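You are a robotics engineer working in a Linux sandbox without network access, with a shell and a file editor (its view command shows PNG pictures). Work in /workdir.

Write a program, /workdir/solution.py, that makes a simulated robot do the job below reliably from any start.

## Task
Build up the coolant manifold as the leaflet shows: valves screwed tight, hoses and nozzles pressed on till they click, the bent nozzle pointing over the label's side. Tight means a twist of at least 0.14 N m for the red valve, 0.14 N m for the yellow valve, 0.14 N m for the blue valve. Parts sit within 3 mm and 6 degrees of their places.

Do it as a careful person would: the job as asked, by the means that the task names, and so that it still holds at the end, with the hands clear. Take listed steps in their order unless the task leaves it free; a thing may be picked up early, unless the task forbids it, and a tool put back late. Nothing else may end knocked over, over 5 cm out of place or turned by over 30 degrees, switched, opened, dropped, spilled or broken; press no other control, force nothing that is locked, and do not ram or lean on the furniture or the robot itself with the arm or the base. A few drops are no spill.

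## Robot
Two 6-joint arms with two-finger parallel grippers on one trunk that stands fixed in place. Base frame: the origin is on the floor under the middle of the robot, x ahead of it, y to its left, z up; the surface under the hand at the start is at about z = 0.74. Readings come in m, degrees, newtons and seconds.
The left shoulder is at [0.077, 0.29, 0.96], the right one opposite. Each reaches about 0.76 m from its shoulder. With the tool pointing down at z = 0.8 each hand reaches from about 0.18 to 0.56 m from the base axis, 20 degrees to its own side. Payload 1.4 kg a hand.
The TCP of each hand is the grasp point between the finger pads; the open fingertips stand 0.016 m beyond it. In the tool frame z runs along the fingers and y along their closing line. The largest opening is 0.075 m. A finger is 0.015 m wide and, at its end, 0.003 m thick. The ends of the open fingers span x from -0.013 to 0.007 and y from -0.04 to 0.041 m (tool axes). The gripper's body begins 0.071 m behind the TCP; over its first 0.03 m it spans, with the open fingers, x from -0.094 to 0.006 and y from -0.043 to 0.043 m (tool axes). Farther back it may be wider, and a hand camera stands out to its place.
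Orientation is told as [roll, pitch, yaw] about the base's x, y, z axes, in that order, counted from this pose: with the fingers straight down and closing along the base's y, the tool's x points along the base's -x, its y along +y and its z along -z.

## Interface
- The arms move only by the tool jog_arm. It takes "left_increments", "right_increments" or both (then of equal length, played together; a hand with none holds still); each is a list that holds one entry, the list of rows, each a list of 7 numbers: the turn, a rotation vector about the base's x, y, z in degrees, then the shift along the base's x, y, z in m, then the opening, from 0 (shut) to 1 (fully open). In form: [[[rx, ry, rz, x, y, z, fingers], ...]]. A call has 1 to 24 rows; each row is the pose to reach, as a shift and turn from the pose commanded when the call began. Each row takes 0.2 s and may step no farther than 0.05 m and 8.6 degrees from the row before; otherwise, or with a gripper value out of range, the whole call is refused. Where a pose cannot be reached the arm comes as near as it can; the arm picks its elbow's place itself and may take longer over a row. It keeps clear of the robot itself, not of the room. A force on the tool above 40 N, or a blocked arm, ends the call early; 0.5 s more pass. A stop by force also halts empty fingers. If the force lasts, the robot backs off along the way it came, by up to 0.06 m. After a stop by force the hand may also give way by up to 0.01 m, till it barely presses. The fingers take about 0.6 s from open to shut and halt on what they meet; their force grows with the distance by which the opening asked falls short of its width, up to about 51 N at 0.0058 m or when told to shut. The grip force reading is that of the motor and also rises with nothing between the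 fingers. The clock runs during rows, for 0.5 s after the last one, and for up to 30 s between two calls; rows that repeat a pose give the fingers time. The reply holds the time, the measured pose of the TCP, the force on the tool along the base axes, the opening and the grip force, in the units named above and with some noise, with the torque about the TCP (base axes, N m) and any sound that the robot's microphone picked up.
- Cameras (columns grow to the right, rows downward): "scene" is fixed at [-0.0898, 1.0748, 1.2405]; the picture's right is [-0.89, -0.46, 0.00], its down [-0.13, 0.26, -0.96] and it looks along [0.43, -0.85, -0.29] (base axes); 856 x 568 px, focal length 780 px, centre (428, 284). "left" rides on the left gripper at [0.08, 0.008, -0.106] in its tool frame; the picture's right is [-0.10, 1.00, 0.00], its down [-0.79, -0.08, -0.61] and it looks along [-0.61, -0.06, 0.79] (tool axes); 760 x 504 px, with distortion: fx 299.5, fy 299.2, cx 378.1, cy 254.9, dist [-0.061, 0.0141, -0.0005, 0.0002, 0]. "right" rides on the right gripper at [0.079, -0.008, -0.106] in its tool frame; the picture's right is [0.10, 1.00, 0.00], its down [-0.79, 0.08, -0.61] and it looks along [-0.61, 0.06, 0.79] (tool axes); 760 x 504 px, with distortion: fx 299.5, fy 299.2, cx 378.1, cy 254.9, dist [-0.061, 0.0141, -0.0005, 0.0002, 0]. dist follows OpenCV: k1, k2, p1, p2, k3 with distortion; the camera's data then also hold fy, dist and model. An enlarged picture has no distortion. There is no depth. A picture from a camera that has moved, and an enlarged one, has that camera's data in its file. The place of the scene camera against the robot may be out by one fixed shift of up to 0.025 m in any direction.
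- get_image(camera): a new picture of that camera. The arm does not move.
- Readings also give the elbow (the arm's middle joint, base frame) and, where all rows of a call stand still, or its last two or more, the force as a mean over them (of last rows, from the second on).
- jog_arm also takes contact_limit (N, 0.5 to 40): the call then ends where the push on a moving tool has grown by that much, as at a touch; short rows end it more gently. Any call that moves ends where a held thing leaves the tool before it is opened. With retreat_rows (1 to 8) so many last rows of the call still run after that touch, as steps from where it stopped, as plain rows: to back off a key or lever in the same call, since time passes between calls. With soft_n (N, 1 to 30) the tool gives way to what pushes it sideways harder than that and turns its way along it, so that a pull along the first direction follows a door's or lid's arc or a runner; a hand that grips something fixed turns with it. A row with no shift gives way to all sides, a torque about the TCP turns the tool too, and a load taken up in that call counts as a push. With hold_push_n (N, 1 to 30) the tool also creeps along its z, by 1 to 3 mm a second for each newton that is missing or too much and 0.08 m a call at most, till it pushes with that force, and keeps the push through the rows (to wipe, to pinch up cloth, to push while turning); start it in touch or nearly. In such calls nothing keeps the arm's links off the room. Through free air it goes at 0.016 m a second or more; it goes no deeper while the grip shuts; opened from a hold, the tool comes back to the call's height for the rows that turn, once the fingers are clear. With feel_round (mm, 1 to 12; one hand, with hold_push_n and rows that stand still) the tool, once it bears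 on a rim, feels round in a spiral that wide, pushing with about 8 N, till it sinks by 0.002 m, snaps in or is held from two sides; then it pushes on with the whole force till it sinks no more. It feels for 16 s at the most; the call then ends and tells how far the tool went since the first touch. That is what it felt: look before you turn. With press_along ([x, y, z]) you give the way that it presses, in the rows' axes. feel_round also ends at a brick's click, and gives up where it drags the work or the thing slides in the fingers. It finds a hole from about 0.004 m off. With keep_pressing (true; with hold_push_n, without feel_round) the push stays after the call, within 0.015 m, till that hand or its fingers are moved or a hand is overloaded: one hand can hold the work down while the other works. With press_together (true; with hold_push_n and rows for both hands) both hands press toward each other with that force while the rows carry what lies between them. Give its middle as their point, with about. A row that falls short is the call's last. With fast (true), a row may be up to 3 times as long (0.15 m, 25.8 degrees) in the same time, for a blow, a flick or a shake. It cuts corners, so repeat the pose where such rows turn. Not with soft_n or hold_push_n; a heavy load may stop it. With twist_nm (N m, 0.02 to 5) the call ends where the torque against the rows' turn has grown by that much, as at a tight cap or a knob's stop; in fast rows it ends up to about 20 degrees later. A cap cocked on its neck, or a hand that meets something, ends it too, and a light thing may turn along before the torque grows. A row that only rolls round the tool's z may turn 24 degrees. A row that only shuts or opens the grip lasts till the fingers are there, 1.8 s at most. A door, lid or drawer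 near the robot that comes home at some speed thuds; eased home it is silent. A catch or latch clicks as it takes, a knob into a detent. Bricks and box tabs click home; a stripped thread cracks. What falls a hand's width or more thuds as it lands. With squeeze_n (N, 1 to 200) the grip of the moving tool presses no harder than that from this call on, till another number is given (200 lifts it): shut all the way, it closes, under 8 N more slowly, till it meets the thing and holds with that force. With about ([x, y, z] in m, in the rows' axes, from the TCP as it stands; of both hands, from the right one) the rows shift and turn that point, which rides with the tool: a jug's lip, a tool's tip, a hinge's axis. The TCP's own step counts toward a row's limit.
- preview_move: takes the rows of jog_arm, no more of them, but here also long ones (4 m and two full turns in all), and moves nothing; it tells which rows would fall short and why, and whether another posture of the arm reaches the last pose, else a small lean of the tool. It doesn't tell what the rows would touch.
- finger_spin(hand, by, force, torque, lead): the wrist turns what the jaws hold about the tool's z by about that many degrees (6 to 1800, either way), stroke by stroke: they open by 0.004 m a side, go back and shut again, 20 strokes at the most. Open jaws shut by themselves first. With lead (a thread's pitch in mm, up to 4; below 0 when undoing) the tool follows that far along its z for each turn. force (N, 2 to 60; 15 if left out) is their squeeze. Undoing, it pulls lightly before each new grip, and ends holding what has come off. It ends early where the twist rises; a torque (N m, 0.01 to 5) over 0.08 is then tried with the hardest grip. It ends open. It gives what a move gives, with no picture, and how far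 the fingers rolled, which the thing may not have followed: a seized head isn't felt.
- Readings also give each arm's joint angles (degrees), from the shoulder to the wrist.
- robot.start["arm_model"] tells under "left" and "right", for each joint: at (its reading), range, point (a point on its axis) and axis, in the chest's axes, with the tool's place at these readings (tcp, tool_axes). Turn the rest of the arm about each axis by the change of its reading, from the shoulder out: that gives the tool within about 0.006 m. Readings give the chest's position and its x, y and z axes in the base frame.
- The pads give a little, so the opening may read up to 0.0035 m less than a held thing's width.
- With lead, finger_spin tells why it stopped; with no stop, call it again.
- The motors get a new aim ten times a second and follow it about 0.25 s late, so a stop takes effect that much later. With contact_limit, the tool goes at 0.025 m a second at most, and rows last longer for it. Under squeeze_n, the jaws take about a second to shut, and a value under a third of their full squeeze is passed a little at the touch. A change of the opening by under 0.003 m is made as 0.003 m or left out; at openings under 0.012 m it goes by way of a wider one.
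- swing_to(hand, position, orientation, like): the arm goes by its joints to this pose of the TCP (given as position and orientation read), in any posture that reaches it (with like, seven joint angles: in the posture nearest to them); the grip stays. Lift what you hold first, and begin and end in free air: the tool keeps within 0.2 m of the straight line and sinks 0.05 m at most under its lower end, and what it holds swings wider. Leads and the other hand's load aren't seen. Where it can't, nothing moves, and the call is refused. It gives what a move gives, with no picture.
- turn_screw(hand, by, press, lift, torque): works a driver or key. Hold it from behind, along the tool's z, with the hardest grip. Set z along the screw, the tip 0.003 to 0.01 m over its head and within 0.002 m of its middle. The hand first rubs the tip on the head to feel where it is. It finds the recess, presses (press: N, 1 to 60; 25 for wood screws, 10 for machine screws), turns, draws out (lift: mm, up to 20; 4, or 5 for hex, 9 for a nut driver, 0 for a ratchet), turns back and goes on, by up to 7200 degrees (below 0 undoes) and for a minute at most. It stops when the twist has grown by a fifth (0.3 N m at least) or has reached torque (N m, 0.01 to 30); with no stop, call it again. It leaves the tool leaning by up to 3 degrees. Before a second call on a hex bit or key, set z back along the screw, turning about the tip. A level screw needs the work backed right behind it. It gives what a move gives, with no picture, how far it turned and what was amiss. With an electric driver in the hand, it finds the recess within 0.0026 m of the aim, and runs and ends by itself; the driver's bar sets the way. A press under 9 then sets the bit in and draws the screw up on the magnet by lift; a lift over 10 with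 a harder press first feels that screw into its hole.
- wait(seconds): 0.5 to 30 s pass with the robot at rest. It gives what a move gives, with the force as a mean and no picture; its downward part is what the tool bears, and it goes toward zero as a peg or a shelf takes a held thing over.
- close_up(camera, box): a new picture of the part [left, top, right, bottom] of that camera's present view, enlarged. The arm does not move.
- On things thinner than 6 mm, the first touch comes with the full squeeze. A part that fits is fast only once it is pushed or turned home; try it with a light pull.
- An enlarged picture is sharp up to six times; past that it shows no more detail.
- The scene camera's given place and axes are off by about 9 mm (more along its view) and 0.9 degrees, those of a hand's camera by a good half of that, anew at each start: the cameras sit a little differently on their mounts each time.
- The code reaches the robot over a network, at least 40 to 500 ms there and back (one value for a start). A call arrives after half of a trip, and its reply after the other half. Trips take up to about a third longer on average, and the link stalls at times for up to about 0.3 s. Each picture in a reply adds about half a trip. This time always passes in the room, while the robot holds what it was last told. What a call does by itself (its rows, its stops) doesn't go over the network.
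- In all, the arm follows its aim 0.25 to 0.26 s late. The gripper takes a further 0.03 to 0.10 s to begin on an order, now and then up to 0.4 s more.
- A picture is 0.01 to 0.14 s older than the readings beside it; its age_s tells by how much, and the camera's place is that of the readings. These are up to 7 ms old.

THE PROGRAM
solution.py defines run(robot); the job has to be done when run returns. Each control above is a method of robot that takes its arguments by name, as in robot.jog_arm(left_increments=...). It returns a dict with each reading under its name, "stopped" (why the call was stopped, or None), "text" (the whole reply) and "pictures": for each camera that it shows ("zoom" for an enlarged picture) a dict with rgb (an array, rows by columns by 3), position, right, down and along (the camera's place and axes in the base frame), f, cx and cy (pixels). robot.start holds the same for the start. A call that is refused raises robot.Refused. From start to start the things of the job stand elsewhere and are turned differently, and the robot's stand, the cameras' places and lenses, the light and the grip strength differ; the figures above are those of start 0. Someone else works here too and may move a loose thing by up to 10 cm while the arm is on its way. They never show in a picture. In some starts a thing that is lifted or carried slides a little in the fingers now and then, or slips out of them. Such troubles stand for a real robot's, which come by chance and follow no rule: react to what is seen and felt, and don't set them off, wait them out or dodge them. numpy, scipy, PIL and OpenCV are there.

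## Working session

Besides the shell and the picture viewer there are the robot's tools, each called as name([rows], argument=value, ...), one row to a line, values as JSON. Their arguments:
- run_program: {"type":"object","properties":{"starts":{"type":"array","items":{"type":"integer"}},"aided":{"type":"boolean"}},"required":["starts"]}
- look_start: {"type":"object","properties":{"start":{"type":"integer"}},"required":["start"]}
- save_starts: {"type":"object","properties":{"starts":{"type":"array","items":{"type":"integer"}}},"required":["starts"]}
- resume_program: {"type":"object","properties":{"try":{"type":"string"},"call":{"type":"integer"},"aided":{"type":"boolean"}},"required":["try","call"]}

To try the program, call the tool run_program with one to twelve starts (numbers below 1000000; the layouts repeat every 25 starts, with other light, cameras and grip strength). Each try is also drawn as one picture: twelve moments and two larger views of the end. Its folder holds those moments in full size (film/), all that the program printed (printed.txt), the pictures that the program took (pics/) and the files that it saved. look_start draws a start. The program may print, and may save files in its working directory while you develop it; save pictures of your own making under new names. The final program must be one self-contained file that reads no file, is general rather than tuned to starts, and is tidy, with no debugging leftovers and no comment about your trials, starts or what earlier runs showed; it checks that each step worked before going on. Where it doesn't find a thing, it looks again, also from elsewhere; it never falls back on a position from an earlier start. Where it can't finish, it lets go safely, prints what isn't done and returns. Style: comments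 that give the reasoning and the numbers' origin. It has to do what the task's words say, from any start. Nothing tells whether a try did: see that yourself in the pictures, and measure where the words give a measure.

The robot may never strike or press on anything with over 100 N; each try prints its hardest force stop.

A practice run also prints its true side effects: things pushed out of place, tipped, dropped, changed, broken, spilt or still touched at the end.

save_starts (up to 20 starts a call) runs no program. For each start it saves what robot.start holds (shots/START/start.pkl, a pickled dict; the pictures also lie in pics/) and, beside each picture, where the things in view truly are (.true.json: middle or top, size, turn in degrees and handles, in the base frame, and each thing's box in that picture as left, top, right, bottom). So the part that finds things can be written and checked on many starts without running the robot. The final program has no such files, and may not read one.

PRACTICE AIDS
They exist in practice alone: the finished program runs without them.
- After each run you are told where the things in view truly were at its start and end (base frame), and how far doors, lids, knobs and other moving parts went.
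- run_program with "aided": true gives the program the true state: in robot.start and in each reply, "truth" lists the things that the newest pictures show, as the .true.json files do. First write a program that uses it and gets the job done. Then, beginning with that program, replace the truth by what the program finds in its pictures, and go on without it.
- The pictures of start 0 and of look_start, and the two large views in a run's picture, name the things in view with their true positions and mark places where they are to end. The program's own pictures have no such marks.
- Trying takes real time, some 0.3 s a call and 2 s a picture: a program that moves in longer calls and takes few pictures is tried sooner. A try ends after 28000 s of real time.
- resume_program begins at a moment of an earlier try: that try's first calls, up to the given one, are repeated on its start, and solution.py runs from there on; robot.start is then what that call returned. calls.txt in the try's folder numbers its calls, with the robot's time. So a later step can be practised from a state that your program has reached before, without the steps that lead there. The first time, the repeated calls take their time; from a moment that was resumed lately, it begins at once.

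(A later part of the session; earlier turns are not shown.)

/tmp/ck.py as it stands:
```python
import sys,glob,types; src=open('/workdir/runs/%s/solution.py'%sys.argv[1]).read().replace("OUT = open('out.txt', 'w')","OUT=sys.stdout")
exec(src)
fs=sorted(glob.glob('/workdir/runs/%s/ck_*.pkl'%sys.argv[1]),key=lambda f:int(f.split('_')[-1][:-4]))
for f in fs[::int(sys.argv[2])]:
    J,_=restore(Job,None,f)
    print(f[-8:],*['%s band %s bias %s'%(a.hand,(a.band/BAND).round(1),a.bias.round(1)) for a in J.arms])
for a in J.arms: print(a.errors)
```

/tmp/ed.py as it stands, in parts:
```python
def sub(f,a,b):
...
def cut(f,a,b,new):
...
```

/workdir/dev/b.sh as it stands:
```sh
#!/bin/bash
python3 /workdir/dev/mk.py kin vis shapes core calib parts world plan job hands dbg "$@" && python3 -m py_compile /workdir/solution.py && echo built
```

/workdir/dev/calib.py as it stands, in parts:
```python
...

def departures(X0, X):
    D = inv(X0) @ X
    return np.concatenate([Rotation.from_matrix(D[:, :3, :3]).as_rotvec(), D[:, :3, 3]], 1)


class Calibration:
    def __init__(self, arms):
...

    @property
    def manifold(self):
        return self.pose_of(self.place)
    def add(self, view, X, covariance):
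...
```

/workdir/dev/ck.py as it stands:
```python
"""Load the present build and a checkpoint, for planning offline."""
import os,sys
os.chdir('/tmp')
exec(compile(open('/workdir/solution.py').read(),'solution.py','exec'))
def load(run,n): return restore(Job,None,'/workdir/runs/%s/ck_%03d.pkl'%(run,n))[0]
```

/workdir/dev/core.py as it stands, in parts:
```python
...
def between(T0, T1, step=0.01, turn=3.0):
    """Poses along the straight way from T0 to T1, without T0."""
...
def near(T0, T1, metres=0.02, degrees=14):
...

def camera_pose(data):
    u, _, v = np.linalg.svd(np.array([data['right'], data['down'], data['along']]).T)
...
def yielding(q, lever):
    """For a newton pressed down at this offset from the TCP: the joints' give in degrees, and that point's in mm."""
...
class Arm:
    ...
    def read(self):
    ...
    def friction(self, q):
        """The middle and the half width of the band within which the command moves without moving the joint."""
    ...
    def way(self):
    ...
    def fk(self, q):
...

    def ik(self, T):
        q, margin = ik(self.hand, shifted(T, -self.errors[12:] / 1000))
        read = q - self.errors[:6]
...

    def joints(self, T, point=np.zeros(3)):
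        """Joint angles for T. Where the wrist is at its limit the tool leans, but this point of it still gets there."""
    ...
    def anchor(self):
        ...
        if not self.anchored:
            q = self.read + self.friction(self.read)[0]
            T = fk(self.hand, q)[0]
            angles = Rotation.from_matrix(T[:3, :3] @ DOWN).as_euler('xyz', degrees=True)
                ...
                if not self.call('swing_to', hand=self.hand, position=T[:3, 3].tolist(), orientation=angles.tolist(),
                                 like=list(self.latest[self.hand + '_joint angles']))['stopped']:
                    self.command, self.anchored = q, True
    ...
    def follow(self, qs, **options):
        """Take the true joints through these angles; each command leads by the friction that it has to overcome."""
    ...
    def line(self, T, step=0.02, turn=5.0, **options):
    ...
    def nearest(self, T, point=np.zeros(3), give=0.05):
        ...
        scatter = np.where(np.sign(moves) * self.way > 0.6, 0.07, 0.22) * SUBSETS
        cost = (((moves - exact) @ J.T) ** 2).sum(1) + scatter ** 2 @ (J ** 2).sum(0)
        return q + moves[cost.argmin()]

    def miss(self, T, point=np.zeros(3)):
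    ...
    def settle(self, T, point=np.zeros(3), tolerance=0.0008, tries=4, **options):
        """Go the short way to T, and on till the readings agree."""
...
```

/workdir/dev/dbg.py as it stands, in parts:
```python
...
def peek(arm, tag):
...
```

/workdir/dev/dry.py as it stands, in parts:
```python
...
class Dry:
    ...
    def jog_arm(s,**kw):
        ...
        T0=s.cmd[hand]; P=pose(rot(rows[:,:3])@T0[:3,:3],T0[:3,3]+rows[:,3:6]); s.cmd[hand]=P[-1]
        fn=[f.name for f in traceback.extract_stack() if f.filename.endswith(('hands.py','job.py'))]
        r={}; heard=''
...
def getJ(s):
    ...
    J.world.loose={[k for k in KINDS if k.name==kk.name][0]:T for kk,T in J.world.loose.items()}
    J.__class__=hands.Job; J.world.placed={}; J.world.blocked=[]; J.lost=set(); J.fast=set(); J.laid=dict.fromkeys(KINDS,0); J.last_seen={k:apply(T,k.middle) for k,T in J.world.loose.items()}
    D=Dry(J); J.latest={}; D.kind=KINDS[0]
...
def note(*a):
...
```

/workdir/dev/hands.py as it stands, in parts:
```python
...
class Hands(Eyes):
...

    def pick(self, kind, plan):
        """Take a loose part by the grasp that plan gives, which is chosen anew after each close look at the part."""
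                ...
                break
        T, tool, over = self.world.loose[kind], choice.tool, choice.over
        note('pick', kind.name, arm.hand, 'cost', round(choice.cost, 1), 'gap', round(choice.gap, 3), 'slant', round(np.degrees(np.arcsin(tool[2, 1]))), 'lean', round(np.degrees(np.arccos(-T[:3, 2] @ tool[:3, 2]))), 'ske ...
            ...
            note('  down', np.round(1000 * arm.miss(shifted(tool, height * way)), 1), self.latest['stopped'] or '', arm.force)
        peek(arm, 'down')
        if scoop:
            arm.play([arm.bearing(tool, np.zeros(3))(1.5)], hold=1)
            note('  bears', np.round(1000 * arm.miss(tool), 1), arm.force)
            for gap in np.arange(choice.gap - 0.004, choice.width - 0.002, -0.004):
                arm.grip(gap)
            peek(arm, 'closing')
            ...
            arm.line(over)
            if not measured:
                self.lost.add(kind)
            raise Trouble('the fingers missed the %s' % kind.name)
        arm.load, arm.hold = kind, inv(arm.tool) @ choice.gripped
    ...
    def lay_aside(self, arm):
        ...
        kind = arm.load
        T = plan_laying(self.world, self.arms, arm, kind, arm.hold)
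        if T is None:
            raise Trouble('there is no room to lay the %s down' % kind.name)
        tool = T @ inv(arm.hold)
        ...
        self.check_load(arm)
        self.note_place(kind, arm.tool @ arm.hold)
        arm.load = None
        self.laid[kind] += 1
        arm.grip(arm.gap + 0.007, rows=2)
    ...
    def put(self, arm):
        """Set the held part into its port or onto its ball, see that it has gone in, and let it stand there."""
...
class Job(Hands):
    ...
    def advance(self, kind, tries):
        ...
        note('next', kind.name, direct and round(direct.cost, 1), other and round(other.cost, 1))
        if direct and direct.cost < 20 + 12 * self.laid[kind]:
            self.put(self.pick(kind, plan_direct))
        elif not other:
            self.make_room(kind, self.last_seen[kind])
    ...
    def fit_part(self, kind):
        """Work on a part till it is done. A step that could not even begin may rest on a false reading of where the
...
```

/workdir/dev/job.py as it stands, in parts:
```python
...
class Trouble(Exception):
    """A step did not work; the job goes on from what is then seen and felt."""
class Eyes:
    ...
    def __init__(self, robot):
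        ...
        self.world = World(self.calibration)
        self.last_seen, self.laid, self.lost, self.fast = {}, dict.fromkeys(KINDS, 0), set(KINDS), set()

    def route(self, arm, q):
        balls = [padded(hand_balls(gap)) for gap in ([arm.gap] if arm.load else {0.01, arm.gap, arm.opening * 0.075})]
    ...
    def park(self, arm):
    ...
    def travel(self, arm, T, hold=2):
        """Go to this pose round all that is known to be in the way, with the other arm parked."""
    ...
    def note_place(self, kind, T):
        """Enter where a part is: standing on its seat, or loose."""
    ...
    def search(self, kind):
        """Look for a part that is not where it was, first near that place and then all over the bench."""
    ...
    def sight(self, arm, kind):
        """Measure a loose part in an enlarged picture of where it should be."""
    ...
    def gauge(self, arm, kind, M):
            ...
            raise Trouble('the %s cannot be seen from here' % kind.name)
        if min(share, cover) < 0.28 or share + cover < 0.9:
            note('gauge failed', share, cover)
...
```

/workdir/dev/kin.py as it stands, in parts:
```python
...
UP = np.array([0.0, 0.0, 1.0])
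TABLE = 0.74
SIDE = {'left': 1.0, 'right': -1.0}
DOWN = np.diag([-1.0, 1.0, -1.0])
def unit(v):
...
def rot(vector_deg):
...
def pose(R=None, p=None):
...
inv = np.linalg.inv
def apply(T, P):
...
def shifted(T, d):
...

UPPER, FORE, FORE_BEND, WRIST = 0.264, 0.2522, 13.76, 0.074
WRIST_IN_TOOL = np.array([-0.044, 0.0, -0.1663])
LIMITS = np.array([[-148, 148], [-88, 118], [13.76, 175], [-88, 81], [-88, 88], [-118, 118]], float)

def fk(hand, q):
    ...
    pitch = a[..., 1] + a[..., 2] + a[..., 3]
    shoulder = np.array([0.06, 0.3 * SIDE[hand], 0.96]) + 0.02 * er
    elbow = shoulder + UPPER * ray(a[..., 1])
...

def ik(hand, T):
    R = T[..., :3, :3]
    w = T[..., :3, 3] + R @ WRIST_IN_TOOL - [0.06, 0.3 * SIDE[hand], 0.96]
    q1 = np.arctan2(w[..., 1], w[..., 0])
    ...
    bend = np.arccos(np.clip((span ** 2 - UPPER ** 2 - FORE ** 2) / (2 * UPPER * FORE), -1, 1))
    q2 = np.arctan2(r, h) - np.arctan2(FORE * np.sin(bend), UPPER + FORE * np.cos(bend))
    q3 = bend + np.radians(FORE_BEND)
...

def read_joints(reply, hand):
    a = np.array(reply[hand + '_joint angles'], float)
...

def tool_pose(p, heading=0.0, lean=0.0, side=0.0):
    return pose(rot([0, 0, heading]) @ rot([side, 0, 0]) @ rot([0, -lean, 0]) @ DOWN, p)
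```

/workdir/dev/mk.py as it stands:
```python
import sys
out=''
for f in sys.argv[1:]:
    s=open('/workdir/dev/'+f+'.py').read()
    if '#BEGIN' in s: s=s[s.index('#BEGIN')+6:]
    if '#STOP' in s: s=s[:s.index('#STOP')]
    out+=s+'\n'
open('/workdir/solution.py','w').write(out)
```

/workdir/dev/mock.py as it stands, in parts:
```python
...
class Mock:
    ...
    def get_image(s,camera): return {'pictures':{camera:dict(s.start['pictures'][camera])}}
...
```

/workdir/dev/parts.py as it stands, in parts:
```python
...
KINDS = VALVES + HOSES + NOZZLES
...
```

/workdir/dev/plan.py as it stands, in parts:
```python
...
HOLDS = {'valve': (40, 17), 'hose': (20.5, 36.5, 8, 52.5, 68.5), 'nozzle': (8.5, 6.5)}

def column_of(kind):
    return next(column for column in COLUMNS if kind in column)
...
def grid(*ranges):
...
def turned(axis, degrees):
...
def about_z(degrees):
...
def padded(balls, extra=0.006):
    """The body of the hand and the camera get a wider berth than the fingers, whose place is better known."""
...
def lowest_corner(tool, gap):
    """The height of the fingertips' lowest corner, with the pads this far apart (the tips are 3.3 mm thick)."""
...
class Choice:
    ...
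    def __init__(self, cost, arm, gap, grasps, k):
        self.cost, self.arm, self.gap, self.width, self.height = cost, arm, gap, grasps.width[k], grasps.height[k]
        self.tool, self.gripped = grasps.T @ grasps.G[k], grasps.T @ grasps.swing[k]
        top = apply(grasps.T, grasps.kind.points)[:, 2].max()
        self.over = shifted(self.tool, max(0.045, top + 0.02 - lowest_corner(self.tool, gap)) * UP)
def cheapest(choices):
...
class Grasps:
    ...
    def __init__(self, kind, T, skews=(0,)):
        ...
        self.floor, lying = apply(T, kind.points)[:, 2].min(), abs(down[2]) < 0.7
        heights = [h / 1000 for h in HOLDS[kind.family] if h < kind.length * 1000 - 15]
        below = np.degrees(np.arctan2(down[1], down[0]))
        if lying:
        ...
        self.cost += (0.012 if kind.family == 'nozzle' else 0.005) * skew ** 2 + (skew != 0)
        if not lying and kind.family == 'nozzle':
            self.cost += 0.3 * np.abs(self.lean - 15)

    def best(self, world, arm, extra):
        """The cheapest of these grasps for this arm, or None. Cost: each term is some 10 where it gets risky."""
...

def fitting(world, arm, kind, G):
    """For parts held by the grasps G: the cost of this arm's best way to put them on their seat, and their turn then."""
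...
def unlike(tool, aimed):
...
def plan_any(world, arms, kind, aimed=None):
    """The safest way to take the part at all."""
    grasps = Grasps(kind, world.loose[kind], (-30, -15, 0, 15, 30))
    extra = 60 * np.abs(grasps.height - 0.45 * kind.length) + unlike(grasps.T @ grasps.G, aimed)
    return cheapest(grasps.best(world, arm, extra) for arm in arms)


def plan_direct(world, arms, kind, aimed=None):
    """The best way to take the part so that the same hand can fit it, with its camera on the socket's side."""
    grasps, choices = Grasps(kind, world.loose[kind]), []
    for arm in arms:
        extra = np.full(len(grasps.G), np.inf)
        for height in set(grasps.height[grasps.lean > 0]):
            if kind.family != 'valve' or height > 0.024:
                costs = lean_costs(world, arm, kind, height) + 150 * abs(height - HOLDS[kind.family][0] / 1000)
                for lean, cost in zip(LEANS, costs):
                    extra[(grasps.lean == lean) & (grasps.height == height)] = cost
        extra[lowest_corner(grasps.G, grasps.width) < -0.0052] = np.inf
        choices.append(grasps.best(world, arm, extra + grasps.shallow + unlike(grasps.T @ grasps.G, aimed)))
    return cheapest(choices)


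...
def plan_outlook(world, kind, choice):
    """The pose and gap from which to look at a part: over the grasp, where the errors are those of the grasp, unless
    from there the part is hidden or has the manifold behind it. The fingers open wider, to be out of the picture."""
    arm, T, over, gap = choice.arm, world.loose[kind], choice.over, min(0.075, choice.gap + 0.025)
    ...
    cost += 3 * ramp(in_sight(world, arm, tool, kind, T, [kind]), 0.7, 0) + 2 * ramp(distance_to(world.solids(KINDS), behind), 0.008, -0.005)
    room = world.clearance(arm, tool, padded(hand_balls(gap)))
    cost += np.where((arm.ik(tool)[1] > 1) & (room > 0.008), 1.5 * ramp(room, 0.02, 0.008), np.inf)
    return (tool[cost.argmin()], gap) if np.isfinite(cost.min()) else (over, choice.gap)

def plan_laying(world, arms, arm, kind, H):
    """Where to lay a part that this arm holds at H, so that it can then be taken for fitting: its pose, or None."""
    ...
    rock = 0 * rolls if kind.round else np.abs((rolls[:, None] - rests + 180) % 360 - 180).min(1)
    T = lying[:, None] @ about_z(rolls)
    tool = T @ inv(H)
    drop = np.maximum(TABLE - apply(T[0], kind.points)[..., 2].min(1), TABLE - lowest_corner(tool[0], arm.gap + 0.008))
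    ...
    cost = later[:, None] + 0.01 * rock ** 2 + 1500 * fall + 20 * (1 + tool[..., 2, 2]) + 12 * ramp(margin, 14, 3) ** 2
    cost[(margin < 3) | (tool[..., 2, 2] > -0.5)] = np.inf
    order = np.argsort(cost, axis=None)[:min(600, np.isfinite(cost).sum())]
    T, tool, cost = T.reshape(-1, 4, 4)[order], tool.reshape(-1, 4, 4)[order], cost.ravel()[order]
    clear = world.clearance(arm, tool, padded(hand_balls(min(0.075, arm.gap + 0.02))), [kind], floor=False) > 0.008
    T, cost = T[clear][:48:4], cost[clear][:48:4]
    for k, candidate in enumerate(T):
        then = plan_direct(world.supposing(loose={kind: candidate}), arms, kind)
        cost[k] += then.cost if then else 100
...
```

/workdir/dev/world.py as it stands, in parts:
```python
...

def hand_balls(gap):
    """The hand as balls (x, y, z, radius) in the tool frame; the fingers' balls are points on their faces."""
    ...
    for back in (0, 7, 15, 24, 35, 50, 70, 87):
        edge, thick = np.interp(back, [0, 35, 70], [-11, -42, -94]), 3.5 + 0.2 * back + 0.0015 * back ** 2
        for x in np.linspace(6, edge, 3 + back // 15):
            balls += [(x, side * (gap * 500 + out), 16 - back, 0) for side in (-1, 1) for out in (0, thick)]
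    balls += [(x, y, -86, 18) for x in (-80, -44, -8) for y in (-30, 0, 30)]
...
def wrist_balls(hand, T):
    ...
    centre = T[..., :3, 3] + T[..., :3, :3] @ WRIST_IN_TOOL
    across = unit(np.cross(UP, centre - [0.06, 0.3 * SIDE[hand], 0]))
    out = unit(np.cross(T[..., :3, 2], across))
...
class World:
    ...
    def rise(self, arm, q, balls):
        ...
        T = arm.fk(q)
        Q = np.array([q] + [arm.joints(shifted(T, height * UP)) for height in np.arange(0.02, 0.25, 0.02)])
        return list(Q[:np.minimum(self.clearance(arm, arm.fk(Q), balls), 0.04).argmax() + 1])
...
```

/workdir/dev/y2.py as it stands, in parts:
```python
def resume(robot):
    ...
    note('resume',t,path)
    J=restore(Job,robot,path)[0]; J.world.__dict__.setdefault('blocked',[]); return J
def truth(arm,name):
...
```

View /tmp/m.png

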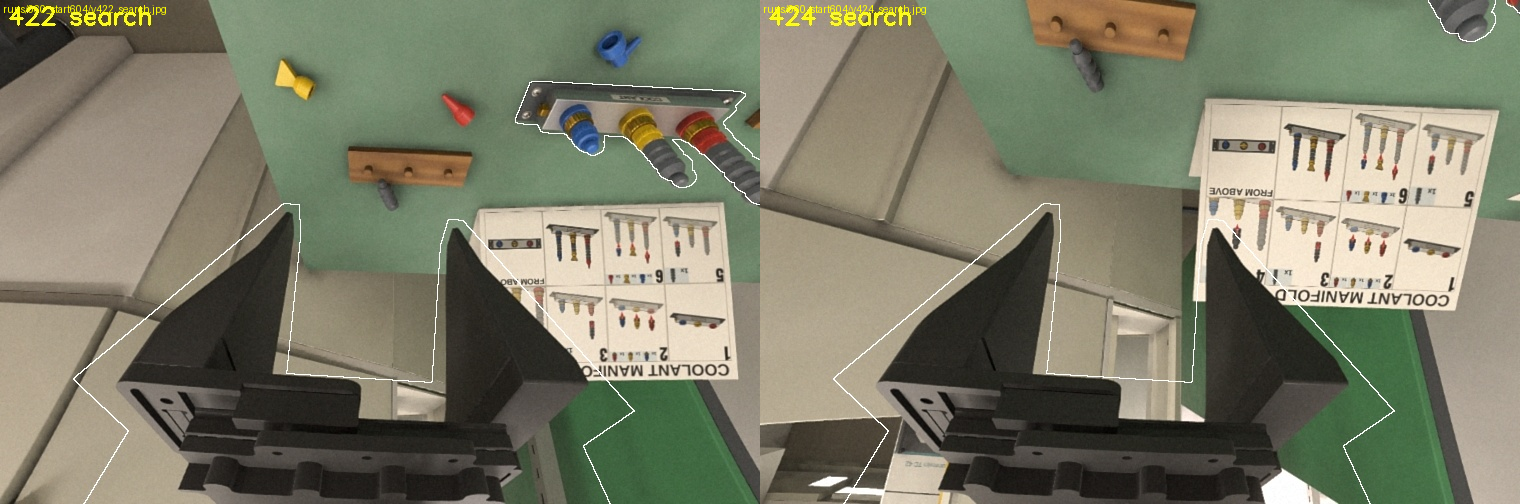

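```bash
cd /workdir/dev; for f in kin core world plan job hands; do cp $f.py old/${f}_060.py; done; cat /tmp/ed.py; cat > /tmp/e.py <<'E'
exec(open('/tmp/ed.py').read())
sub('kin.py',"[13.76, 175]","[22, 175]")
sub('kin.py',"def ik(hand, T):","def ik(hand, T, elbow=FORE_BEND):")
sub('kin.py',"    q2 = np.arctan2(r, h) -","    bend = np.maximum(bend, np.radians(elbow - FORE_BEND))\n    q2 = np.arctan2(r, h) -")
sub('kin.py',"[0.06, 0.3 * SIDE[hand], 0.96]) + 0.02 * er","SHOULDER[hand]) + 0.02 * er")
sub('kin.py',"np.array(SHOULDER[hand])","SHOULDER[hand]")
sub('kin.py',"- [0.06, 0.3 * SIDE[hand], 0.96]","- SHOULDER[hand]")
sub('kin.py',"UPPER, FORE, FORE_BEND","SHOULDER = {hand: np.array([0.06, 0.3 * side, 0.96]) for hand, side in SIDE.items()}\nUPPER, FORE, FORE_BEND") if False else None
s=open('kin.py').read()
s=s.replace("UPPER, FORE, FORE_BEND, WRIST =","SHOULDER = {hand: np.array([0.06, 0.3 * side, 0.96]) for hand, side in SIDE.items()}\nUPPER, FORE, FORE_BEND, WRIST =")
a,b=s.index("def read_joints"),s.index("def tool_pose")
s=s[:a]+'''def robot_joints(hand, q):
    s = -SIDE[hand]
    return [float(angle) for angle in (s * q[0], q[1], 0, q[2], q[3], 90 + s * q[4], s * q[5])]

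'''+s[b:]
open('kin.py','w').write(s)
sub('core.py',"like=list(self.latest[self.hand + '_joint angles']))","like=robot_joints(self.hand, q))")
sub('core.py',"            q = self.read + self.friction(self.read)[0]\n            T =","            q = np.clip(self.read + self.friction(self.read)[0], *LIMITS.T)\n            T =")
sub('core.py',"""    def ik(self, T):
        q, margin = ik(self.hand, shifted(T, -self.errors[12:] / 1000))""","""    def ik(self, T, elbow=FORE_BEND):
        q, margin = ik(self.hand, shifted(T, -self.errors[12:] / 1000), elbow)""")
cut('core.py',"    def joints(self, T","    @property\n    def mount",'''    def joints(self, T, point=np.zeros(3), elbow=0.0):
        """Joint angles for T. Where the wrist is at its limit the tool leans, but this point of it still gets there;
        where the elbow would be straighter than it may, the tool stays short of T, toward the shoulder."""
        low, high = LIMITS[:, 0] + 2 + np.maximum(self.errors[:6], 0), LIMITS[:, 1] - 2 + np.minimum(self.errors[:6], 0)
        goal = apply(T, point)
        for _ in range(8):
            wanted = self.ik(T, max(elbow, low[2]))[0]
            q = np.clip(wanted, low, high)
            if np.abs(q - wanted).max() < 0.01:
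                break
            T = shifted(self.fk(q), goal - apply(self.fk(q), point))
        return q

''')
sub('core.py',"""        cost = (((moves - exact) @ J.T) ** 2).sum(1) + scatter ** 2 @ (J ** 2).sum(0)
""","""        off = departures(self.fk(q + exact) @ pose(p=point), self.fk(q + moves) @ pose(p=point)) * np.repeat([give, 1], 3)
        cost = (off ** 2).sum(1) + scatter ** 2 @ (J ** 2).sum(0)
""")
cut('calib.py',"def departures","class Calibration","")
sub('core.py',"def camera_pose(data):",'''def departures(X0, X):
    D = inv(X0) @ X
    return np.concatenate([Rotation.from_matrix(D[:, :3, :3]).as_rotvec(), D[:, :3, 3]], 1)


def camera_pose(data):''')
sub('world.py',"arm.joints(shifted(T, height * UP)) for","arm.joints(shifted(T, height * UP), elbow=min(q[2], 45)) for")
sub('world.py',"centre - [0.06, 0.3 * SIDE[hand], 0]","centre - SHOULDER[hand]")
sub('world.py',"""        edge, thick = np.interp(back, [0, 35, 70], [-11, -42, -94]), 3.5 + 0.2 * back + 0.0015 * back ** 2
        for x in np.linspace(6, edge, 3 + back // 15):
            balls += [(x, side * (gap * 500 + out), 16 - back, 0) for side in (-1, 1) for out in (0, thick)]""","""        for x in np.linspace(6, np.interp(back, [0, 35, 70], [-11, -42, -94]), 3 + back // 15):
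            balls += [(x, side * (gap * 500 + out), 16 - back, 0) for side in (-1, 1) for out in (0, finger_thickness(back))]""")
sub('world.py',"def hand_balls(gap):",'''def finger_thickness(back):
    """In mm, this many mm behind the tip."""
    return 3.5 + 0.2 * back + 0.0015 * back ** 2


def hand_balls(gap):''')
# plan
sub('plan.py',"""        self.cost, self.arm, self.gap, self.width, self.height = cost, arm, gap, grasps.width[k], grasps.height[k]
""","""        self.cost, self.arm, self.gap, self.width, self.height = cost, arm, gap, grasps.width[k], grasps.height[k]
        self.pull = grasps.pull[k]
""")
sub('plan.py',"""        if not lying and kind.family == 'nozzle':
""","""        self.pull = np.zeros((len(self.G), 3))
        if not lying and kind.family == 'nozzle':
""")
sub('plan.py',"def fitting(world",'''class Drags(Grasps):
    """Ways to draw a lying part nearer: with the hand nearly level, the back of a shut finger is laid on the part.
    A round part rolls along at half the finger's pace, so the pull is under twice what the tip reaches beyond it."""

    def __init__(self, kind, T, arm):
        self.kind, self.T, self.floor = kind, T, apply(T, kind.points)[:, 2].min()
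        height = 0.007 if kind.family == 'nozzle' else kind.length / 2
        top = apply(T, height * UP) + 0.011 * UP
        out = top - SHOULDER[arm.hand]
        heading, lean, roll, beyond = grid(np.degrees(np.arctan2(out[1], out[0])) + np.arange(-30, 31, 10),
                                           np.arange(40, 73, 2), (-90, 90), np.arange(8, 33, 4))
        R = turned(UP, heading) @ turned([0, -1.0, 0], lean) @ DOWN @ turned(UP, roll)
        touch = np.c_[0 * beyond - 4, -np.sign(R[:, 2, 1]) * finger_thickness(beyond), 16 - beyond] / 1000
        self.G = inv(T) @ pose(R) @ pose(p=-touch)
        self.G[:, :3, 3] += top @ T[:3, :3]
        self.pull = -unit(R[:, :, 2] * [1, 1, 0]) * (2 * beyond[:, None] - 4) / 1000
        self.swing, self.height = pose(p=0 * touch), height + 0 * beyond
        self.width = self.span = 0 * beyond
        self.cost = 0.8 * (32 - beyond) + 50 * (lowest_corner(T @ self.G, 0.0) < self.floor + 0.006)


def fitting(world''')
sub('plan.py',"""    extra = 60 * np.abs(grasps.height - 0.45 * kind.length) + unlike(grasps.T @ grasps.G, aimed)
    return cheapest(grasps.best(world, arm, extra) for arm in arms)
""","""    extra = 60 * np.abs(grasps.height - 0.45 * kind.length) + unlike(grasps.T @ grasps.G, aimed)
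    extra += 0.2 * np.fmax(0, np.abs(np.abs(grasps.lean) - 90) - 50)
    return cheapest(grasps.best(world, arm, extra) for arm in arms)


def plan_drag(world, arms, kind, aimed=None):
    \"\"\"The best way to draw the part nearer, with room for the hand and for the part all the way.\"\"\"
    choices = []
    for arm in arms:
        drags = Drags(kind, world.loose[kind], arm)
        tool, extra = drags.T @ drags.G, np.full(len(drags.G), np.inf)
        ok = arm.ik(tool)[1] > 1.5
        room = world.clearance(arm, shifted(tool[ok], drags.pull[ok]), padded(hand_balls(0.0)), [kind], floor=False)
        room = np.minimum(room, world.distance(apply(drags.T, kind.middle) + drags.pull[ok], [kind]) - 0.008)
        extra[ok] = np.where(room > 0, 15 * ramp(room, 0.01, 0.0) ** 2, np.inf)
        choices.append(drags.best(world, arm, extra + unlike(tool, aimed)))
    return cheapest(choices)
""")
sub('plan.py',"""    room = world.clearance(arm, tool, padded(hand_balls(gap)))
    cost += np.where((arm.ik""","""    cost += 2 * ramp(np.abs(unit(sight) @ T[:3, 2]), 0.85, 0.97)
    room = world.clearance(arm, tool, padded(hand_balls(gap)))
    cost += np.where((arm.ik""")
sub('plan.py',"from there the part is hidden or has the manifold behind it. The fingers open wider, to be out of the picture.","from there the part is hidden, seen end on or has the manifold behind it. The fingers open, to be out of the picture.")
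sub('plan.py',"def plan_laying(world, arms, arm, kind, H):","def plan_laying(world, arms, arm, kind, H, pitch):")
sub('plan.py',"""    T = lying[:, None] @ about_z(rolls)
""","""    T = (lying @ pose(p=kind.middle) @ pose(rot([0, pitch, 0])) @ pose(p=-kind.middle))[:, None] @ about_z(rolls)
""")
sub('plan.py',"""    cost[(margin < 3) | (tool[..., 2, 2] > -0.5)] = np.inf
""","""    balls = padded(hand_balls(min(0.075, arm.gap + 0.02)))
    low = (apply(tool[0], balls[:, :3])[..., 2] - balls[:, 3])[:, balls[:, 2] < -0.02].min(1)
    cost[(margin < 3) | (tool[..., 2, 2] > -0.4) | (low < TABLE)] = np.inf
""")
sub('plan.py',"""    clear = world.clearance(arm, tool, padded(hand_balls(min(0.075, arm.gap + 0.02))), [kind], floor=False) > 0.008
""","""    clear = world.clearance(arm, tool, balls, [kind], floor=False) > 0.008
""")
sub('plan.py',"world.supposing(loose={kind: candidate})","world.supposing(loose={kind: settled(kind, candidate)})")
sub('plan.py',"def plan_laying(",'''def settled(kind, T):
    """How a part comes to lie that is let go of at T."""
    across, middle = unit(np.cross(UP, T[:3, 2])), apply(T, kind.middle)
    middle[2] = apply(kind.rests[0], kind.middle)[2]
    return pose(rot(across * (kind.tilt - np.degrees(np.arccos(T[2, 2])))) @ T[:3, :3], middle) @ pose(p=-kind.middle)


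def plan_laying(''')
# job
sub('job.py',"if min(share, cover) < 0.28 or share + cover < 0.9:","if share < 0.28 or cover < 0.15 or share + cover < 0.72:")
sub('job.py',"dict.fromkeys(KINDS, 0), set(KINDS), set()\n","dict.fromkeys(KINDS, 0), set(KINDS), set()\n        self.missed = dict.fromkeys(KINDS, 0)\n")
# hands
cut('hands.py',"    def pick(self, kind, plan):","        T, tool, over = self.world.loose[kind]",'''    def approach(self, kind, plan):
        """Go over a loose part and look at it, till what plan makes of that no longer changes. Gives that choice, and
        whether the last look has shown the part."""
        choice = plan(self.world, self.arms, kind)
        arm = choice.arm
        for _ in range(3):
            aimed, (outlook, gap) = choice.over, plan_outlook(self.world, kind, choice)
            arm.opening = gap / 0.075
            self.travel(arm, outlook, hold=3)
            measured = self.sight(arm, kind)
            choice = plan(self.world, [arm], kind, aimed)
            if not choice:
                raise Trouble('the %s lies otherwise than it seemed to' % kind.name)
            if near(choice.over, aimed):
                break
        return choice, measured

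    def drag(self, kind):
        """Draw a part that lies too far off some centimetres nearer, under a finger that presses on it with 2 N."""
        choice = self.approach(kind, plan_drag)[0]
        arm, tool = choice.arm, choice.tool
        note('drag', kind.name, arm.hand, round(choice.cost, 1), 1000 * choice.pull, 'q', arm.ik(tool)[0].round())
        arm.opening = 0.0
        self.travel(arm, choice.over)
        arm.settle(shifted(tool, 0.012 * UP), tolerance=0.004, tries=2)
        note('  down', np.round(1000 * arm.miss(tool), 1), arm.force)
        peek(arm, 'down')
        path = np.array([arm.joints(P) for P in [tool, *between(tool, shifted(tool, choice.pull), 0.006)]])
        pressing = path + 2 * yielding(path, np.zeros((len(path), 3)))[0]
        arm.follow([path[0], pressing[0]], hold=1)
        note('  bears', np.round(1000 * arm.miss(tool), 1), arm.force)
        peek(arm, 'on')
        arm.follow(pressing, hold=1)
        note('  pulled', np.round(1000 * arm.miss(tool), 1), arm.force)
        peek(arm, 'pulled')
        arm.line(shifted(arm.tool, 0.045 * UP), hold=1)
        self.note_place(kind, shifted(self.world.loose[kind], 0.7 * choice.pull))
        self.missed[kind] = 0
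        if not self.sight(arm, kind):
            self.lost.add(kind)

    def pick(self, kind, plan):
        """Take a loose part by the grasp that plan gives."""
        choice, measured = self.approach(kind, plan)
        arm = choice.arm
''')
sub('hands.py',"""        peek(arm, 'down')
        if scoop:""","""        peek(arm, 'down')
        if np.linalg.norm(arm.miss(tool)) > 0.01:
            self.missed[kind] += 1
            arm.line(over)
            raise Trouble('the fingers do not get down to the %s' % kind.name)
        if scoop:""")
sub('hands.py',"""            if not measured:
                self.lost.add(kind)
            raise""","""            self.missed[kind] += 1
            if not measured:
                self.lost.add(kind)
            raise""")
sub('hands.py',"""        T = plan_laying(self.world, self.arms, arm, kind, arm.hold)
        if T is None:
            raise""","""        for pitch in (0, -15, 15, -30, 30, -50, 50):
            T = plan_laying(self.world, self.arms, arm, kind, arm.hold, pitch)
            if T is not None:
                break
        else:
            raise""")
sub('hands.py',"""        self.note_place(kind, arm.tool @ arm.hold)
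        arm.load = None
        self.laid[kind] += 1""","""        self.note_place(kind, settled(kind, arm.tool @ arm.hold))
        arm.load, self.missed[kind] = None, 0
        self.laid[kind] += 1""")
sub('hands.py',"""        if direct and direct.cost < 20 + 12 * self.laid[kind]:
            self.put(self.pick(kind, plan_direct))
""","""        far = min(np.linalg.norm((self.last_seen[kind] - shoulder)[:2]) for shoulder in SHOULDER.values()) > 0.63
        if direct and direct.cost < 20 + 12 * self.laid[kind]:
            self.put(self.pick(kind, plan_direct))
        elif far and (not other or other.cost + 5 * self.missed[kind] > 20) and plan_drag(world, self.arms, kind):
            self.drag(kind)
""")
sub('y2.py',"J.world.__dict__.setdefault('blocked',[]); return J","J.world.__dict__.setdefault('blocked',[]); J.__dict__.setdefault('missed',dict.fromkeys(KINDS,0)); return J")
sub('dry.py',"J.lost=set();","J.lost=set(); J.missed=dict.fromkeys(KINDS,0);")
E
python3 /tmp/e.py && ./b.sh y2; ls ../runs | grep "start\(19\|119\|9\|409\|623\|613\|616\)$"; ls ../runs/*_start119 | grep ck_; grep -h "next jet\|next medium" ../runs/056_start409/out.txt ../runs/060_start6{23,13,16}/out.txt
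```

```text
def sub(f,a,b):
    s=open('/workdir/dev/'+f).read(); assert s.count(a)==1,(f,s.count(a),a); open('/workdir/dev/'+f,'w').write(s.replace(a,b))
def cut(f,a,b,new):
    s=open('/workdir/dev/'+f).read(); i=s.index(a); j=s.index(b,i) if b else len(s); open('/workdir/dev/'+f,'w').write(s[:i]+new+s[j:])
built
013_start19
014_start19
015_start9
040_start119
056_start409
060_start613
060_start616
060_start623
[392 784s] next medium hose 1.7 0.2
[436 851s] next jet nozzle None 18.7
[458 883s] next jet nozzle None 21.7
[477 909s] next jet nozzle 36.5 19.4
[500 948s] next jet nozzle 3.3 0.7
[370 770s] next medium hose 50.6 1.6
[387 808s] next medium hose 1.9 0.2
[433 880s] next jet nozzle None 15.3
[461 931s] next jet nozzle 3.2 0.7
[468 950s] next jet nozzle 7.1 0.7
[401 857s] next medium hose 30.1 14.7
[409 871s] next medium hose None 55.9
[411 876s] next medium hose None None
[434 913s] next medium hose None 56.3
[460 958s] next medium hose 1.5 0.2
[501 1023s] next jet nozzle 43.9 1.5
[516 1055s] next jet nozzle 3.3 0.7
[405 930s] next medium hose None 3.7
[429 979s] next medium hose 0.9 0.2
[468 1047s] next jet nozzle 21.2 0.7
[481 1084s] next jet nozzle 4.0 0.7
```

```bash
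cd /workdir/dev; cat > /tmp/e.py <<'E'
exec(open('/tmp/ed.py').read())
sub('plan.py',"""        self.G = inv(T) @ pose(R) @ pose(p=-touch)
        self.G[:, :3, 3] += top @ T[:3, :3]
""","""        self.G = inv(T) @ pose(R, top) @ pose(p=-touch)
""")
E
python3 /tmp/e.py && ./b.sh y2; ls ../runs/040_start119 | head -20 | tr '\n' ' '; ls /tmp/J19.pkl; cat > /tmp/t.py <<'E'
exec(open('/workdir/dev/ck.py').read())
for run,n,k in (('060_start610',503,6),('060_start613',411,5),('060_start613',409,5),('056_start409',436,6),('060_start623',433,6),('060_start616',405,5)):
    J=load(run,n); J.world.__dict__.setdefault('blocked',[]); kind=KINDS[k]; t=time.time()
    c=plan_drag(J.world,J.arms,kind); o=plan_any(J.world,J.arms,kind)
    print(run,kind.name,apply(J.world.loose[kind],kind.middle),'any',o and round(o.cost,1),'drag',c and (round(c.cost,1),1000*c.pull,c.arm.ik(c.tool)[0].round(),c.tool[:3,3]*1000),round(time.time()-t,1))
E
python3 /tmp/t.py; timeout 400 python3 dry.py -v 19 2>&1 | tail -32 | cut -c1-200
```

```text
built
calls.txt film film.png log.pkl out.txt pics printed.txt replies.txt solution.py /tmp/J19.pkl
060_start610 jet nozzle [ 0.74 -0.22  0.75] any 21.5 drag (np.float64(4.5), array([-57.65, -16.62,   0.  ]), array([ -0.,  86.,  47., -22., -15.,  84.]), array([ 772.15, -216.89,  766.75])) 0.6
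060_start613 medium hose [ 0.8  -0.34  0.75] any None drag (np.float64(41.9), array([-11.92,  -1.4 ,   0.  ]), array([ -2.,  89.,  30.,   2.,  -7., -95.]), array([ 800.71, -347.11,  765.4 ])) 0.1
060_start613 medium hose [ 0.8  -0.35  0.75] any 55.9 drag (np.float64(30.5), array([-11.92,  -1.36,   0.  ]), array([ -2.,  86.,  36.,   0.,  -7., -95.]), array([ 797.29, -349.5 ,  770.18])) 0.2
056_start409 jet nozzle [ 0.72 -0.26  0.75] any 21.7 drag (np.float64(0.0), array([-57.88,  15.79,   0.  ]), array([  5.,  73.,  56.,   6.,  14., 104.]), array([ 733.94, -247.01,  759.32])) 0.5
060_start623 jet nozzle [ 0.72 -0.24  0.75] any 17.8 drag (np.float64(0.0), array([-59.9,   3.5,   0. ]), array([ 13.,  74.,  61., -10.,  13., -81.]), array([ 733.36, -228.83,  763.07])) 0.4
060_start616 medium hose [ 0.71 -0.35  0.75] any 3.7 drag (np.float64(0.0), array([-59.75,  -5.45,   0.  ]), array([ -2.,  72.,  61.,  -1.,  -6., -95.]), array([ 732.42, -356.83,  758.77])) 0.5
[264 636] next short hose 22.5 2.9
[268 649] pick short hose left cost 2.9 gap 0.036 slant 6 lean 135 skew 0 q [-31.  44. 110. -14.  24.  35.]
[274 661] lay short hose [330.    -0.   751.04] heading -60 q [-46.  31. 141. -36.   6.  14.]
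[281 674] next short hose 1.6 0.4
[284 683] pick short hose right cost 1.6 gap 0.036 slant 0 lean 55 skew 0 q [ 30.  48. 106.  26. -35.  90.]
[290 693] put short hose [0.07] [30.]
[302 711] above short hose right 20.0 30.0 -20.0 85.0
[310 724] next medium hose None 2.0
[312 728] pick medium hose right cost 2.0 gap 0.036 slant -6 lean 55 skew 0 q [  1.  69.  52.  27.  -8. -24.]
[318 740] lay medium hose [ 420.   -240.    753.21] heading 120 q [ 22.  37. 112.  31.  35.  81.]
[325 754] next medium hose 1.7 0.2
[328 762] pick medium hose right cost 1.7 gap 0.036 slant 0 lean 55 skew 0 q [ 28.  43. 119.  18.  35. -92.]
[334 772] put medium hose [0.25] [20.]
[346 790] above medium hose right 15.0 25.0 -60.0 105.0
[358 810] next jet nozzle 9.1 0.7
[360 815] pick jet nozzle right cost 9.1 gap 0.036 slant -6 lean 85 skew 0 q [30. 53. 88. 60.  1. 14.]
[366 825] put jet nozzle [0.35] [50.]
[380 847] next fan nozzle None None
[383 855] drag fan nozzle right 10.6 [-54.68 -24.69   0.  ] q [  3.  96.  29. -16. -20. -97.]
[389 866] next fan nozzle None 13.7
[391 871] pick fan nozzle right cost 13.7 gap 0.043 slant -18 lean 52 skew 15 q [  1.  78.  44.   9. -15. -35.]
[402 888] lay fan nozzle [ 420.   -280.    764.96] heading 105 q [ 19.  41. 110.  37.  45.  97.]
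[409 903] next fan nozzle 11.0 0.7
[412 912] pick fan nozzle right cost 11.0 gap 0.036 slant 12 lean 85 skew 0 q [ 16.  47. 100.  46.  18. -86.]
[423 928] put fan nozzle [2.69] [340.]
[436 949] above fan nozzle right 25.0 50.0 -25.0 90.0
[448 970] next bent nozzle 8.0 0.5
[450 976] pick bent nozzle right cost 8.0 gap 0.036 slant 12 lean 75 skew 0 q [ -7.  51.  95.  56.  17. -64.]
[461 992] put bent nozzle [2.03] [270.]
[473 1012] above bent nozzle right 55.0 60.0 -50.0 100.0
[484 1030] above bent nozzle right 30.0 -40.0 -50.0 100.0
L19 ok cpu 44 sim 1080 calls 508 lays 6 above 6 early [] risky ['fan nozzle 14 s-18'] trouble [] touch ['bent nozzle/advance.press_from_above 0', 'bent nozzle/advance.press_from_above 1', 'bent nozzle
```

```bash
cd /workdir/dev; cat y4.py; cat > /tmp/e.py <<'E'
exec(open('/tmp/ed.py').read())
cut('plan.py',"        height = 0.007 if kind.family == 'nozzle' else kind.length / 2","        R = turned(UP, heading) @ turned([0, -1.0, 0], lean) @ DOWN @ turned(UP, roll)",'''        out = apply(T, kind.middle) - SHOULDER[arm.hand]
        heading, lean, roll, beyond, self.height = grid(np.degrees(np.arctan2(out[1], out[0])) + np.arange(-30, 31, 10),
                                                        np.arange(40, 73, 4), (-90, 90), np.arange(8, 33, 4), holds_of(kind))
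        top = apply(T, np.outer(self.height, UP)) + 0.011 * UP
''')
sub('plan.py',"""        self.swing, self.height = pose(p=0 * touch), height + 0 * beyond
        self.width = self.span = 0 * beyond
        self.cost = 0.8 * (32 - beyond) + 50 * (lowest_corner(T @ self.G, 0.0) < self.floor + 0.006)
""","""        self.swing, self.width, self.span = pose(p=0 * touch), 0 * beyond, 0 * beyond
        self.cost = 0.8 * (32 - beyond) + 100 * np.abs(self.height - 0.45 * kind.length) + 0.05 * np.abs(lean - 60)
        self.cost[lowest_corner(T @ self.G, 0.0) < self.floor + 0.006] = np.inf
""")
sub('plan.py',"""        heights = [h / 1000 for h in HOLDS[kind.family] if h < kind.length * 1000 - 15]
""","""        heights = holds_of(kind)
""")
sub('plan.py',"def column_of(kind):",'''def holds_of(kind):
    return [height / 1000 for height in HOLDS[kind.family] if height < kind.length * 1000 - 15]


def column_of(kind):''')
E
python3 /tmp/e.py && ./b.sh y2; python3 /tmp/t.py
```

```text
def resume(robot):
    t=robot.start['time']; path=None
    for run_ in open('/workdir/dev/resume.txt').read().split():
        for line in open('/workdir/runs/%s/calls.txt'%run_):
            w=line.split()
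            if w[0].isdigit() and abs(float(w[1])-t)<0.11 and os.path.exists('/workdir/runs/%s/ck_%03d.pkl'%(run_,int(w[0]))): path='/workdir/runs/%s/ck_%03d.pkl'%(run_,int(w[0]))
    note('resume',t,path)
    J=restore(Job,robot,path)[0]; J.__dict__.setdefault('laid',dict.fromkeys(KINDS,0)); return J
def go(robot):
    J=resume(robot); STATE['peek']=1; STATE['scene']=pickle.load(open('/workdir/shots/0/start.pkl','rb'))['pictures']['scene']
    STATE['scene']=robot.get_image(camera='scene')['pictures']['scene']; robot.start=dict(robot.start,pictures={})
    kind=next(k for k in KINDS if k not in J.world.built)
    for tries in range(2):
        try: J.advance(kind,2); break
        except Trouble as t: note('TROUBLE',t)
built
060_start610 jet nozzle [ 0.74 -0.22  0.75] any 21.5 drag (np.float64(6.3), array([-57.55, -16.97,   0.  ]), array([ -0.,  86.,  46., -19., -15.,  84.]), array([ 770.82, -216.48,  765.76])) 0.5
060_start613 medium hose [ 0.8  -0.34  0.75] any None drag (np.float64(27.9), array([-11.92,  -1.4 ,   0.  ]), array([ -2.,  83.,  43.,  -1.,  -7., -95.]), array([ 786.27, -347.39,  765.73])) 0.2
060_start613 medium hose [ 0.8  -0.35  0.75] any 55.9 drag (np.float64(22.2), array([-19.17,  -5.69,   0.  ]), array([  -4.,   83.,   42.,    1.,  -17., -102.]), array([ 787.33, -349.22,  769.1 ])) 0.2
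056_start409 jet nozzle [ 0.72 -0.26  0.75] any 21.7 drag (np.float64(1.2), array([-59.61,   6.82,   0.  ]), array([ 11.,  76.,  61., -16.,  15., -81.]), array([ 733.54, -253.34,  763.74])) 0.5
060_start623 jet nozzle [ 0.72 -0.24  0.75] any 17.8 drag (np.float64(1.2), array([-58.08,  15.06,   0.  ]), array([  7.,  70.,  73., -21.,  19., 101.]), array([ 734.6 , -226.  ,  764.02])) 0.4
060_start616 medium hose [ 0.71 -0.35  0.75] any 3.7 drag (np.float64(0.3), array([-54.47,  25.15,   0.  ]), array([  4.,  78.,  56., -11.,  24., -75.]), array([ 727.76, -367.3 ,  762.94])) 0.8
```

```bash
cd /workdir/dev; python3 - <<'E'
s=open('y2.py').read()
s=s[:s.index('def go(')]+'''def go(robot):
    J=resume(robot); STATE['peek']=1
    STATE['scene']=robot.get_image(camera='scene')['pictures']['scene']; robot.start=dict(robot.start,pictures={})
    kind=next(k for k in KINDS if k not in J.world.built)
    for tries in range(4):
        try:
            if J.lost: J.search(kind)
            o=plan_any(J.world,J.arms,kind); note('any',o and o.cost, 1000*J.last_seen[kind])
            if o and o.cost<10: break
            J.drag(kind)
        except Trouble as t: note('TROUBLE',t)
    STATE['peek']=0
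    try: J.fit_part(kind)
    finally:
        for a in J.arms: J.park(a)
'''
open('y6.py','w').write(s)
E
./b.sh y6; echo "060_start610 060_start613 056_start409 060_start604" > resume.txt
```

```text
built
```

resume_program(try="060_start610", call=503)

```text
start 610: the program ran to its end; ended at 1173 s after 97 calls; force stops 0; side effects: none; picture: runs/061_start610/film.png
truly, at the start (base frame, m): red valve middle [0.542, 0.148, 0.753], turned -55.0 degrees; long jointed hose middle [0.573, -0.403, 0.798], turned -83.0 degrees; jet nozzle middle [0.753, -0.213, 0.748], turned -150.0 degrees; yellow valve middle [0.527, -0.073, 0.753], turned 153.0 degrees; short jointed hose middle [0.406, 0.047, 0.751], turned 137.0 degrees; fan nozzle middle [0.593, -0.161, 0.749], turned 79.0 degrees; blue valve middle [0.322, 0.047, 0.753], turned 116.0 degrees; medium jointed hose middle [0.443, -0.305, 0.751], turned 88.0 degrees; bent nozzle middle [0.571, -0.005, 0.749], turned -60.0 degrees; valve block middle [0.47, 0.23, 0.748], turned -90.0 degrees; hose board middle [0.565, -0.344, 0.751], turned -83.0 degrees; scrap tray middle [0.46, 0.46, 0.754], turned -90.0 degrees
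truly, at the end (base frame, m): red valve middle [0.48, 0.045, 0.804], turned 117.0 degrees; long jointed hose middle [0.48, 0.045, 0.868], turned -53.0 degrees; jet nozzle middle [0.48, 0.045, 0.924], turned -168.0 degrees; yellow valve middle [0.48, -0.03, 0.804], turned -123.0 degrees; short jointed hose middle [0.48, -0.03, 0.852], turned 163.0 degrees; fan nozzle middle [0.364, -0.229, 0.749], turned -178.0 degrees; blue valve middle [0.48, -0.105, 0.804], turned 162.0 degrees; medium jointed hose middle [0.48, -0.105, 0.86], turned -138.0 degrees; bent nozzle middle [0.305, -0.073, 0.749], turned -5.0 degrees; scrap tray middle [0.46, 0.46, 0.754], turned -90.0 degrees; cone head middle [0.44, 0.62, 0.784], turned -90.0 degrees; hose board middle [0.564, -0.343, 0.751], turned -84.0 degrees; valve block middle [0.47, 0.23, 0.748], turned -90.0 degrees; rusty bearing middle [0.54, 0.63, 0.746], turned -90.0 degrees
```

```bash
cd /workdir; cut -c1-170 runs/061_start610/out.txt | head -60; rm -f /tmp/m.png; python3 dev/mont.py 1 1300 runs/061_start610/p*_{down,on,pulled}.jpg
```

```text
[0 0s] resume 1026.1 /workdir/runs/060_start610/ck_503.pkl
[504 1026s] any 21.45501589337449 [ 740.16 -223.38  747.07]
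[506 1035s] travel missed [-0.09  0.58  0.1  -0.09  0.11  0.73] [-3.3 -0.3  0.5]
[509 1038s] sight jet nozzle True [0.72 0.93 1.  ] [ 5.3  3.8 -1.3] tilt 102 z 745.8
[509 1038s] drag jet nozzle right 10.7 [-49.81 -14.94   0.  ] q [  0.  87.  45. -18. -15.  84.]
[511 1041s]   down [-1.6  0.3 10.7] [-3.5 -0.8  1.8]
[514 1043s]   bears [-2.  -1.1 -4.8] [-0.6  0.   5.3]
[517 1047s]   pulled [-49.  -15.6   0.9] [4.3 0.9 0. ]
[521 1049s] sight jet nozzle True [0.71 0.97 1.  ] [-1.2  8.3  0.2] tilt 103 z 746.0
[521 1049s] any 12.076260888516149 [ 709.39 -221.69  745.96]
[523 1052s] sight jet nozzle True [0.71 0.84 1.  ] [-0.2  1.5 -1.1] tilt 102 z 744.9
[523 1052s] drag jet nozzle right 4.0 [-59.55  -7.32   0.  ] q [  2.  74.  62. -12.  -4.  87.]
[525 1056s]   down [-0.2 -1.4 10.4] [-3.8  0.7  0.9]
[528 1058s]   bears [-0.1 -1.  -1.8] [1.3 0.7 3.7]
[531 1062s]   pulled [-57.4  -5.5   3. ] [ 2.5  0.4 -0.2]
[535 1064s] sight jet nozzle True [0.78 0.91 1.  ] [-12.8   1.3   1.2] tilt 103 z 746.1
[535 1064s] any 2.817725687026978 [ 654.78 -224.01  746.08]
[535 1064s] next jet nozzle None 2.8
[537 1070s] sight jet nozzle True [0.74 0.95 1.  ] [-1.4  0.7  0.8] tilt 103 z 746.9
[537 1070s] pick jet nozzle right cost 3.0 gap 0.036 slant 0 lean 65 skew 0 q [ 9. 65. 61. 17. 11. 14.]
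[540 1075s]   down [ 1.8  0.6 -0.1]  [-1.7 -0.6  0.5]
[541 1077s]   down [-1.3 -0.1 -0.5]  [-1.  -0.3  0.9]
[543 1079s]   down [3.2 0.2 1.7]  [-1.2 -0.7  0.6]
[544 1081s]   shut 0.0208 0.022 [3.3 0.3 1.6] [-0.5 -0.9  0.8]
[545 1083s] lay jet nozzle [ 420.   -320.    748.36] heading -105 q [-13.  36. 113.  29. -40. -87.]
[549 1095s]   laid [-0.8  1.1  1.3] [-0.8  0.9  0.1]
[552 1098s] next jet nozzle 3.0 0.7
[555 1107s] sight jet nozzle True [0.76 0.93 1.  ] [1.  1.5 2.1] tilt 103 z 750.1
[555 1107s] pick jet nozzle right cost 3.3 gap 0.036 slant 0 lean 65 skew 0 q [-23.  45. 112.  27. -38.  82.]
[557 1110s]   down [ 0.7 -0.3  0.4]  [0.4 0.4 0.8]
[558 1112s]   down [ 0.3 -0.2 -1.1]  [-0.2  0.   0.7]
[559 1113s]   down [-0.4  0.  -0.5]  [ 0.5 -0.5  1.4]
[560 1114s]   shut 0.0214 0.022 [-0.5  0.  -0.6] [-0.2  0.3  1.5]
[562 1117s] held jet nozzle 0.94 [-0.1 -0.  -1.2  0.5  1.2 -0.1] gap 0.0214
[562 1117s] put jet nozzle [0.18] [40.]
[565 1125s]   at 24 [-1.12 -0.35 25.37] [0.1 0.1 0.3] 
[566 1125s] held jet nozzle 0.93 [ 0.3 -0.   0.   0.1  0.  -0. ] gap 0.0214
[566 1125s]   seat 0.96 [ 4.2  5.  -0.2  1.1 -0.3 -0.2] [0.6 0.7 0.2]
[569 1129s]   at 16 [-0.64  0.2  16.66] [0.5 1.2 1.1] 
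[570 1129s] held jet nozzle 0.93 [ 0.2 -0.   0.   0.1  0.  -0. ] gap 0.0214
[570 1129s]   seat 0.88 [-7.6  5.3  1.4 -0.4  1.2 -0.2] [0.5 0.5 0.2]
[572 1132s]   at 14 [-0.85  2.01 14.66] [-0.6  0.9  1.1] 
[574 1135s]   at 14 [-1.72  1.96 13.44] [-0.7  0.1  1.3] 
[576 1138s]   at 14 [-1.64  1.57 12.69] [-1.   0.2  0.9] 
[577 1139s]   at 9 [-1.66  1.   11.41] [ 0.2 -0.7  1.1] 
[578 1140s]   at 5 [ 0.12  1.35 10.61] [-1.6 -0.7  2.4] 
[579 1142s]   nudged 2 [ 0.28  1.13 10.58] [-0.7 -0.6  3.9] 
[580 1143s]   nudged 4 [ 0.56  0.38 10.28] [-0.6 -1.1  2.8] 
[581 1143s]   seat 0.99 [ 3.3  2.6  0.1  1.  -0.9 -0.1] [0.5 0.5 0.1]
[581 1143s]   in? [-0.42  1.3  10.4 ]
[585 1149s]   at 16 [-1.38  0.1  18.58] [-0.8 -0.8 -2. ] 
[586 1149s] held jet nozzle 0.93 [ 0.3 -0.   0.   0.1  0.  -0. ] gap 0.0214
[586 1149s]   seat 0.92 [-1.2 -1.  -0.2 -0.4 -0.6 -0.1] [0.6 0.6 0.2]
[588 1152s]   at 14 [-1.63 -0.27  9.99] [-0.2  0.9 -1.1] 
[589 1154s]   at 9 [-1.18 -0.71 10.27] [-0.6  0.7 -2. ] 
[590 1155s]   at 5 [-0.91 -0.86 11.1 ] [ 1.6  0.9 -0.1] 
[591 1157s]   nudged 2 [-2.27 -1.62  9.03] [0.2 0.  1.9] 
[592 1158s]   nudged 4 [-1.33 -1.21  8.45] [2.1 1.7 1.2] 
[593 1158s]   seat 0.97 [-3.3  3.2 -4.7 -0.4  0.6 -0.3] [0.4 0.4 0.1]
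[593 1158s]   in? [-0.97 -1.78  8.76]
```

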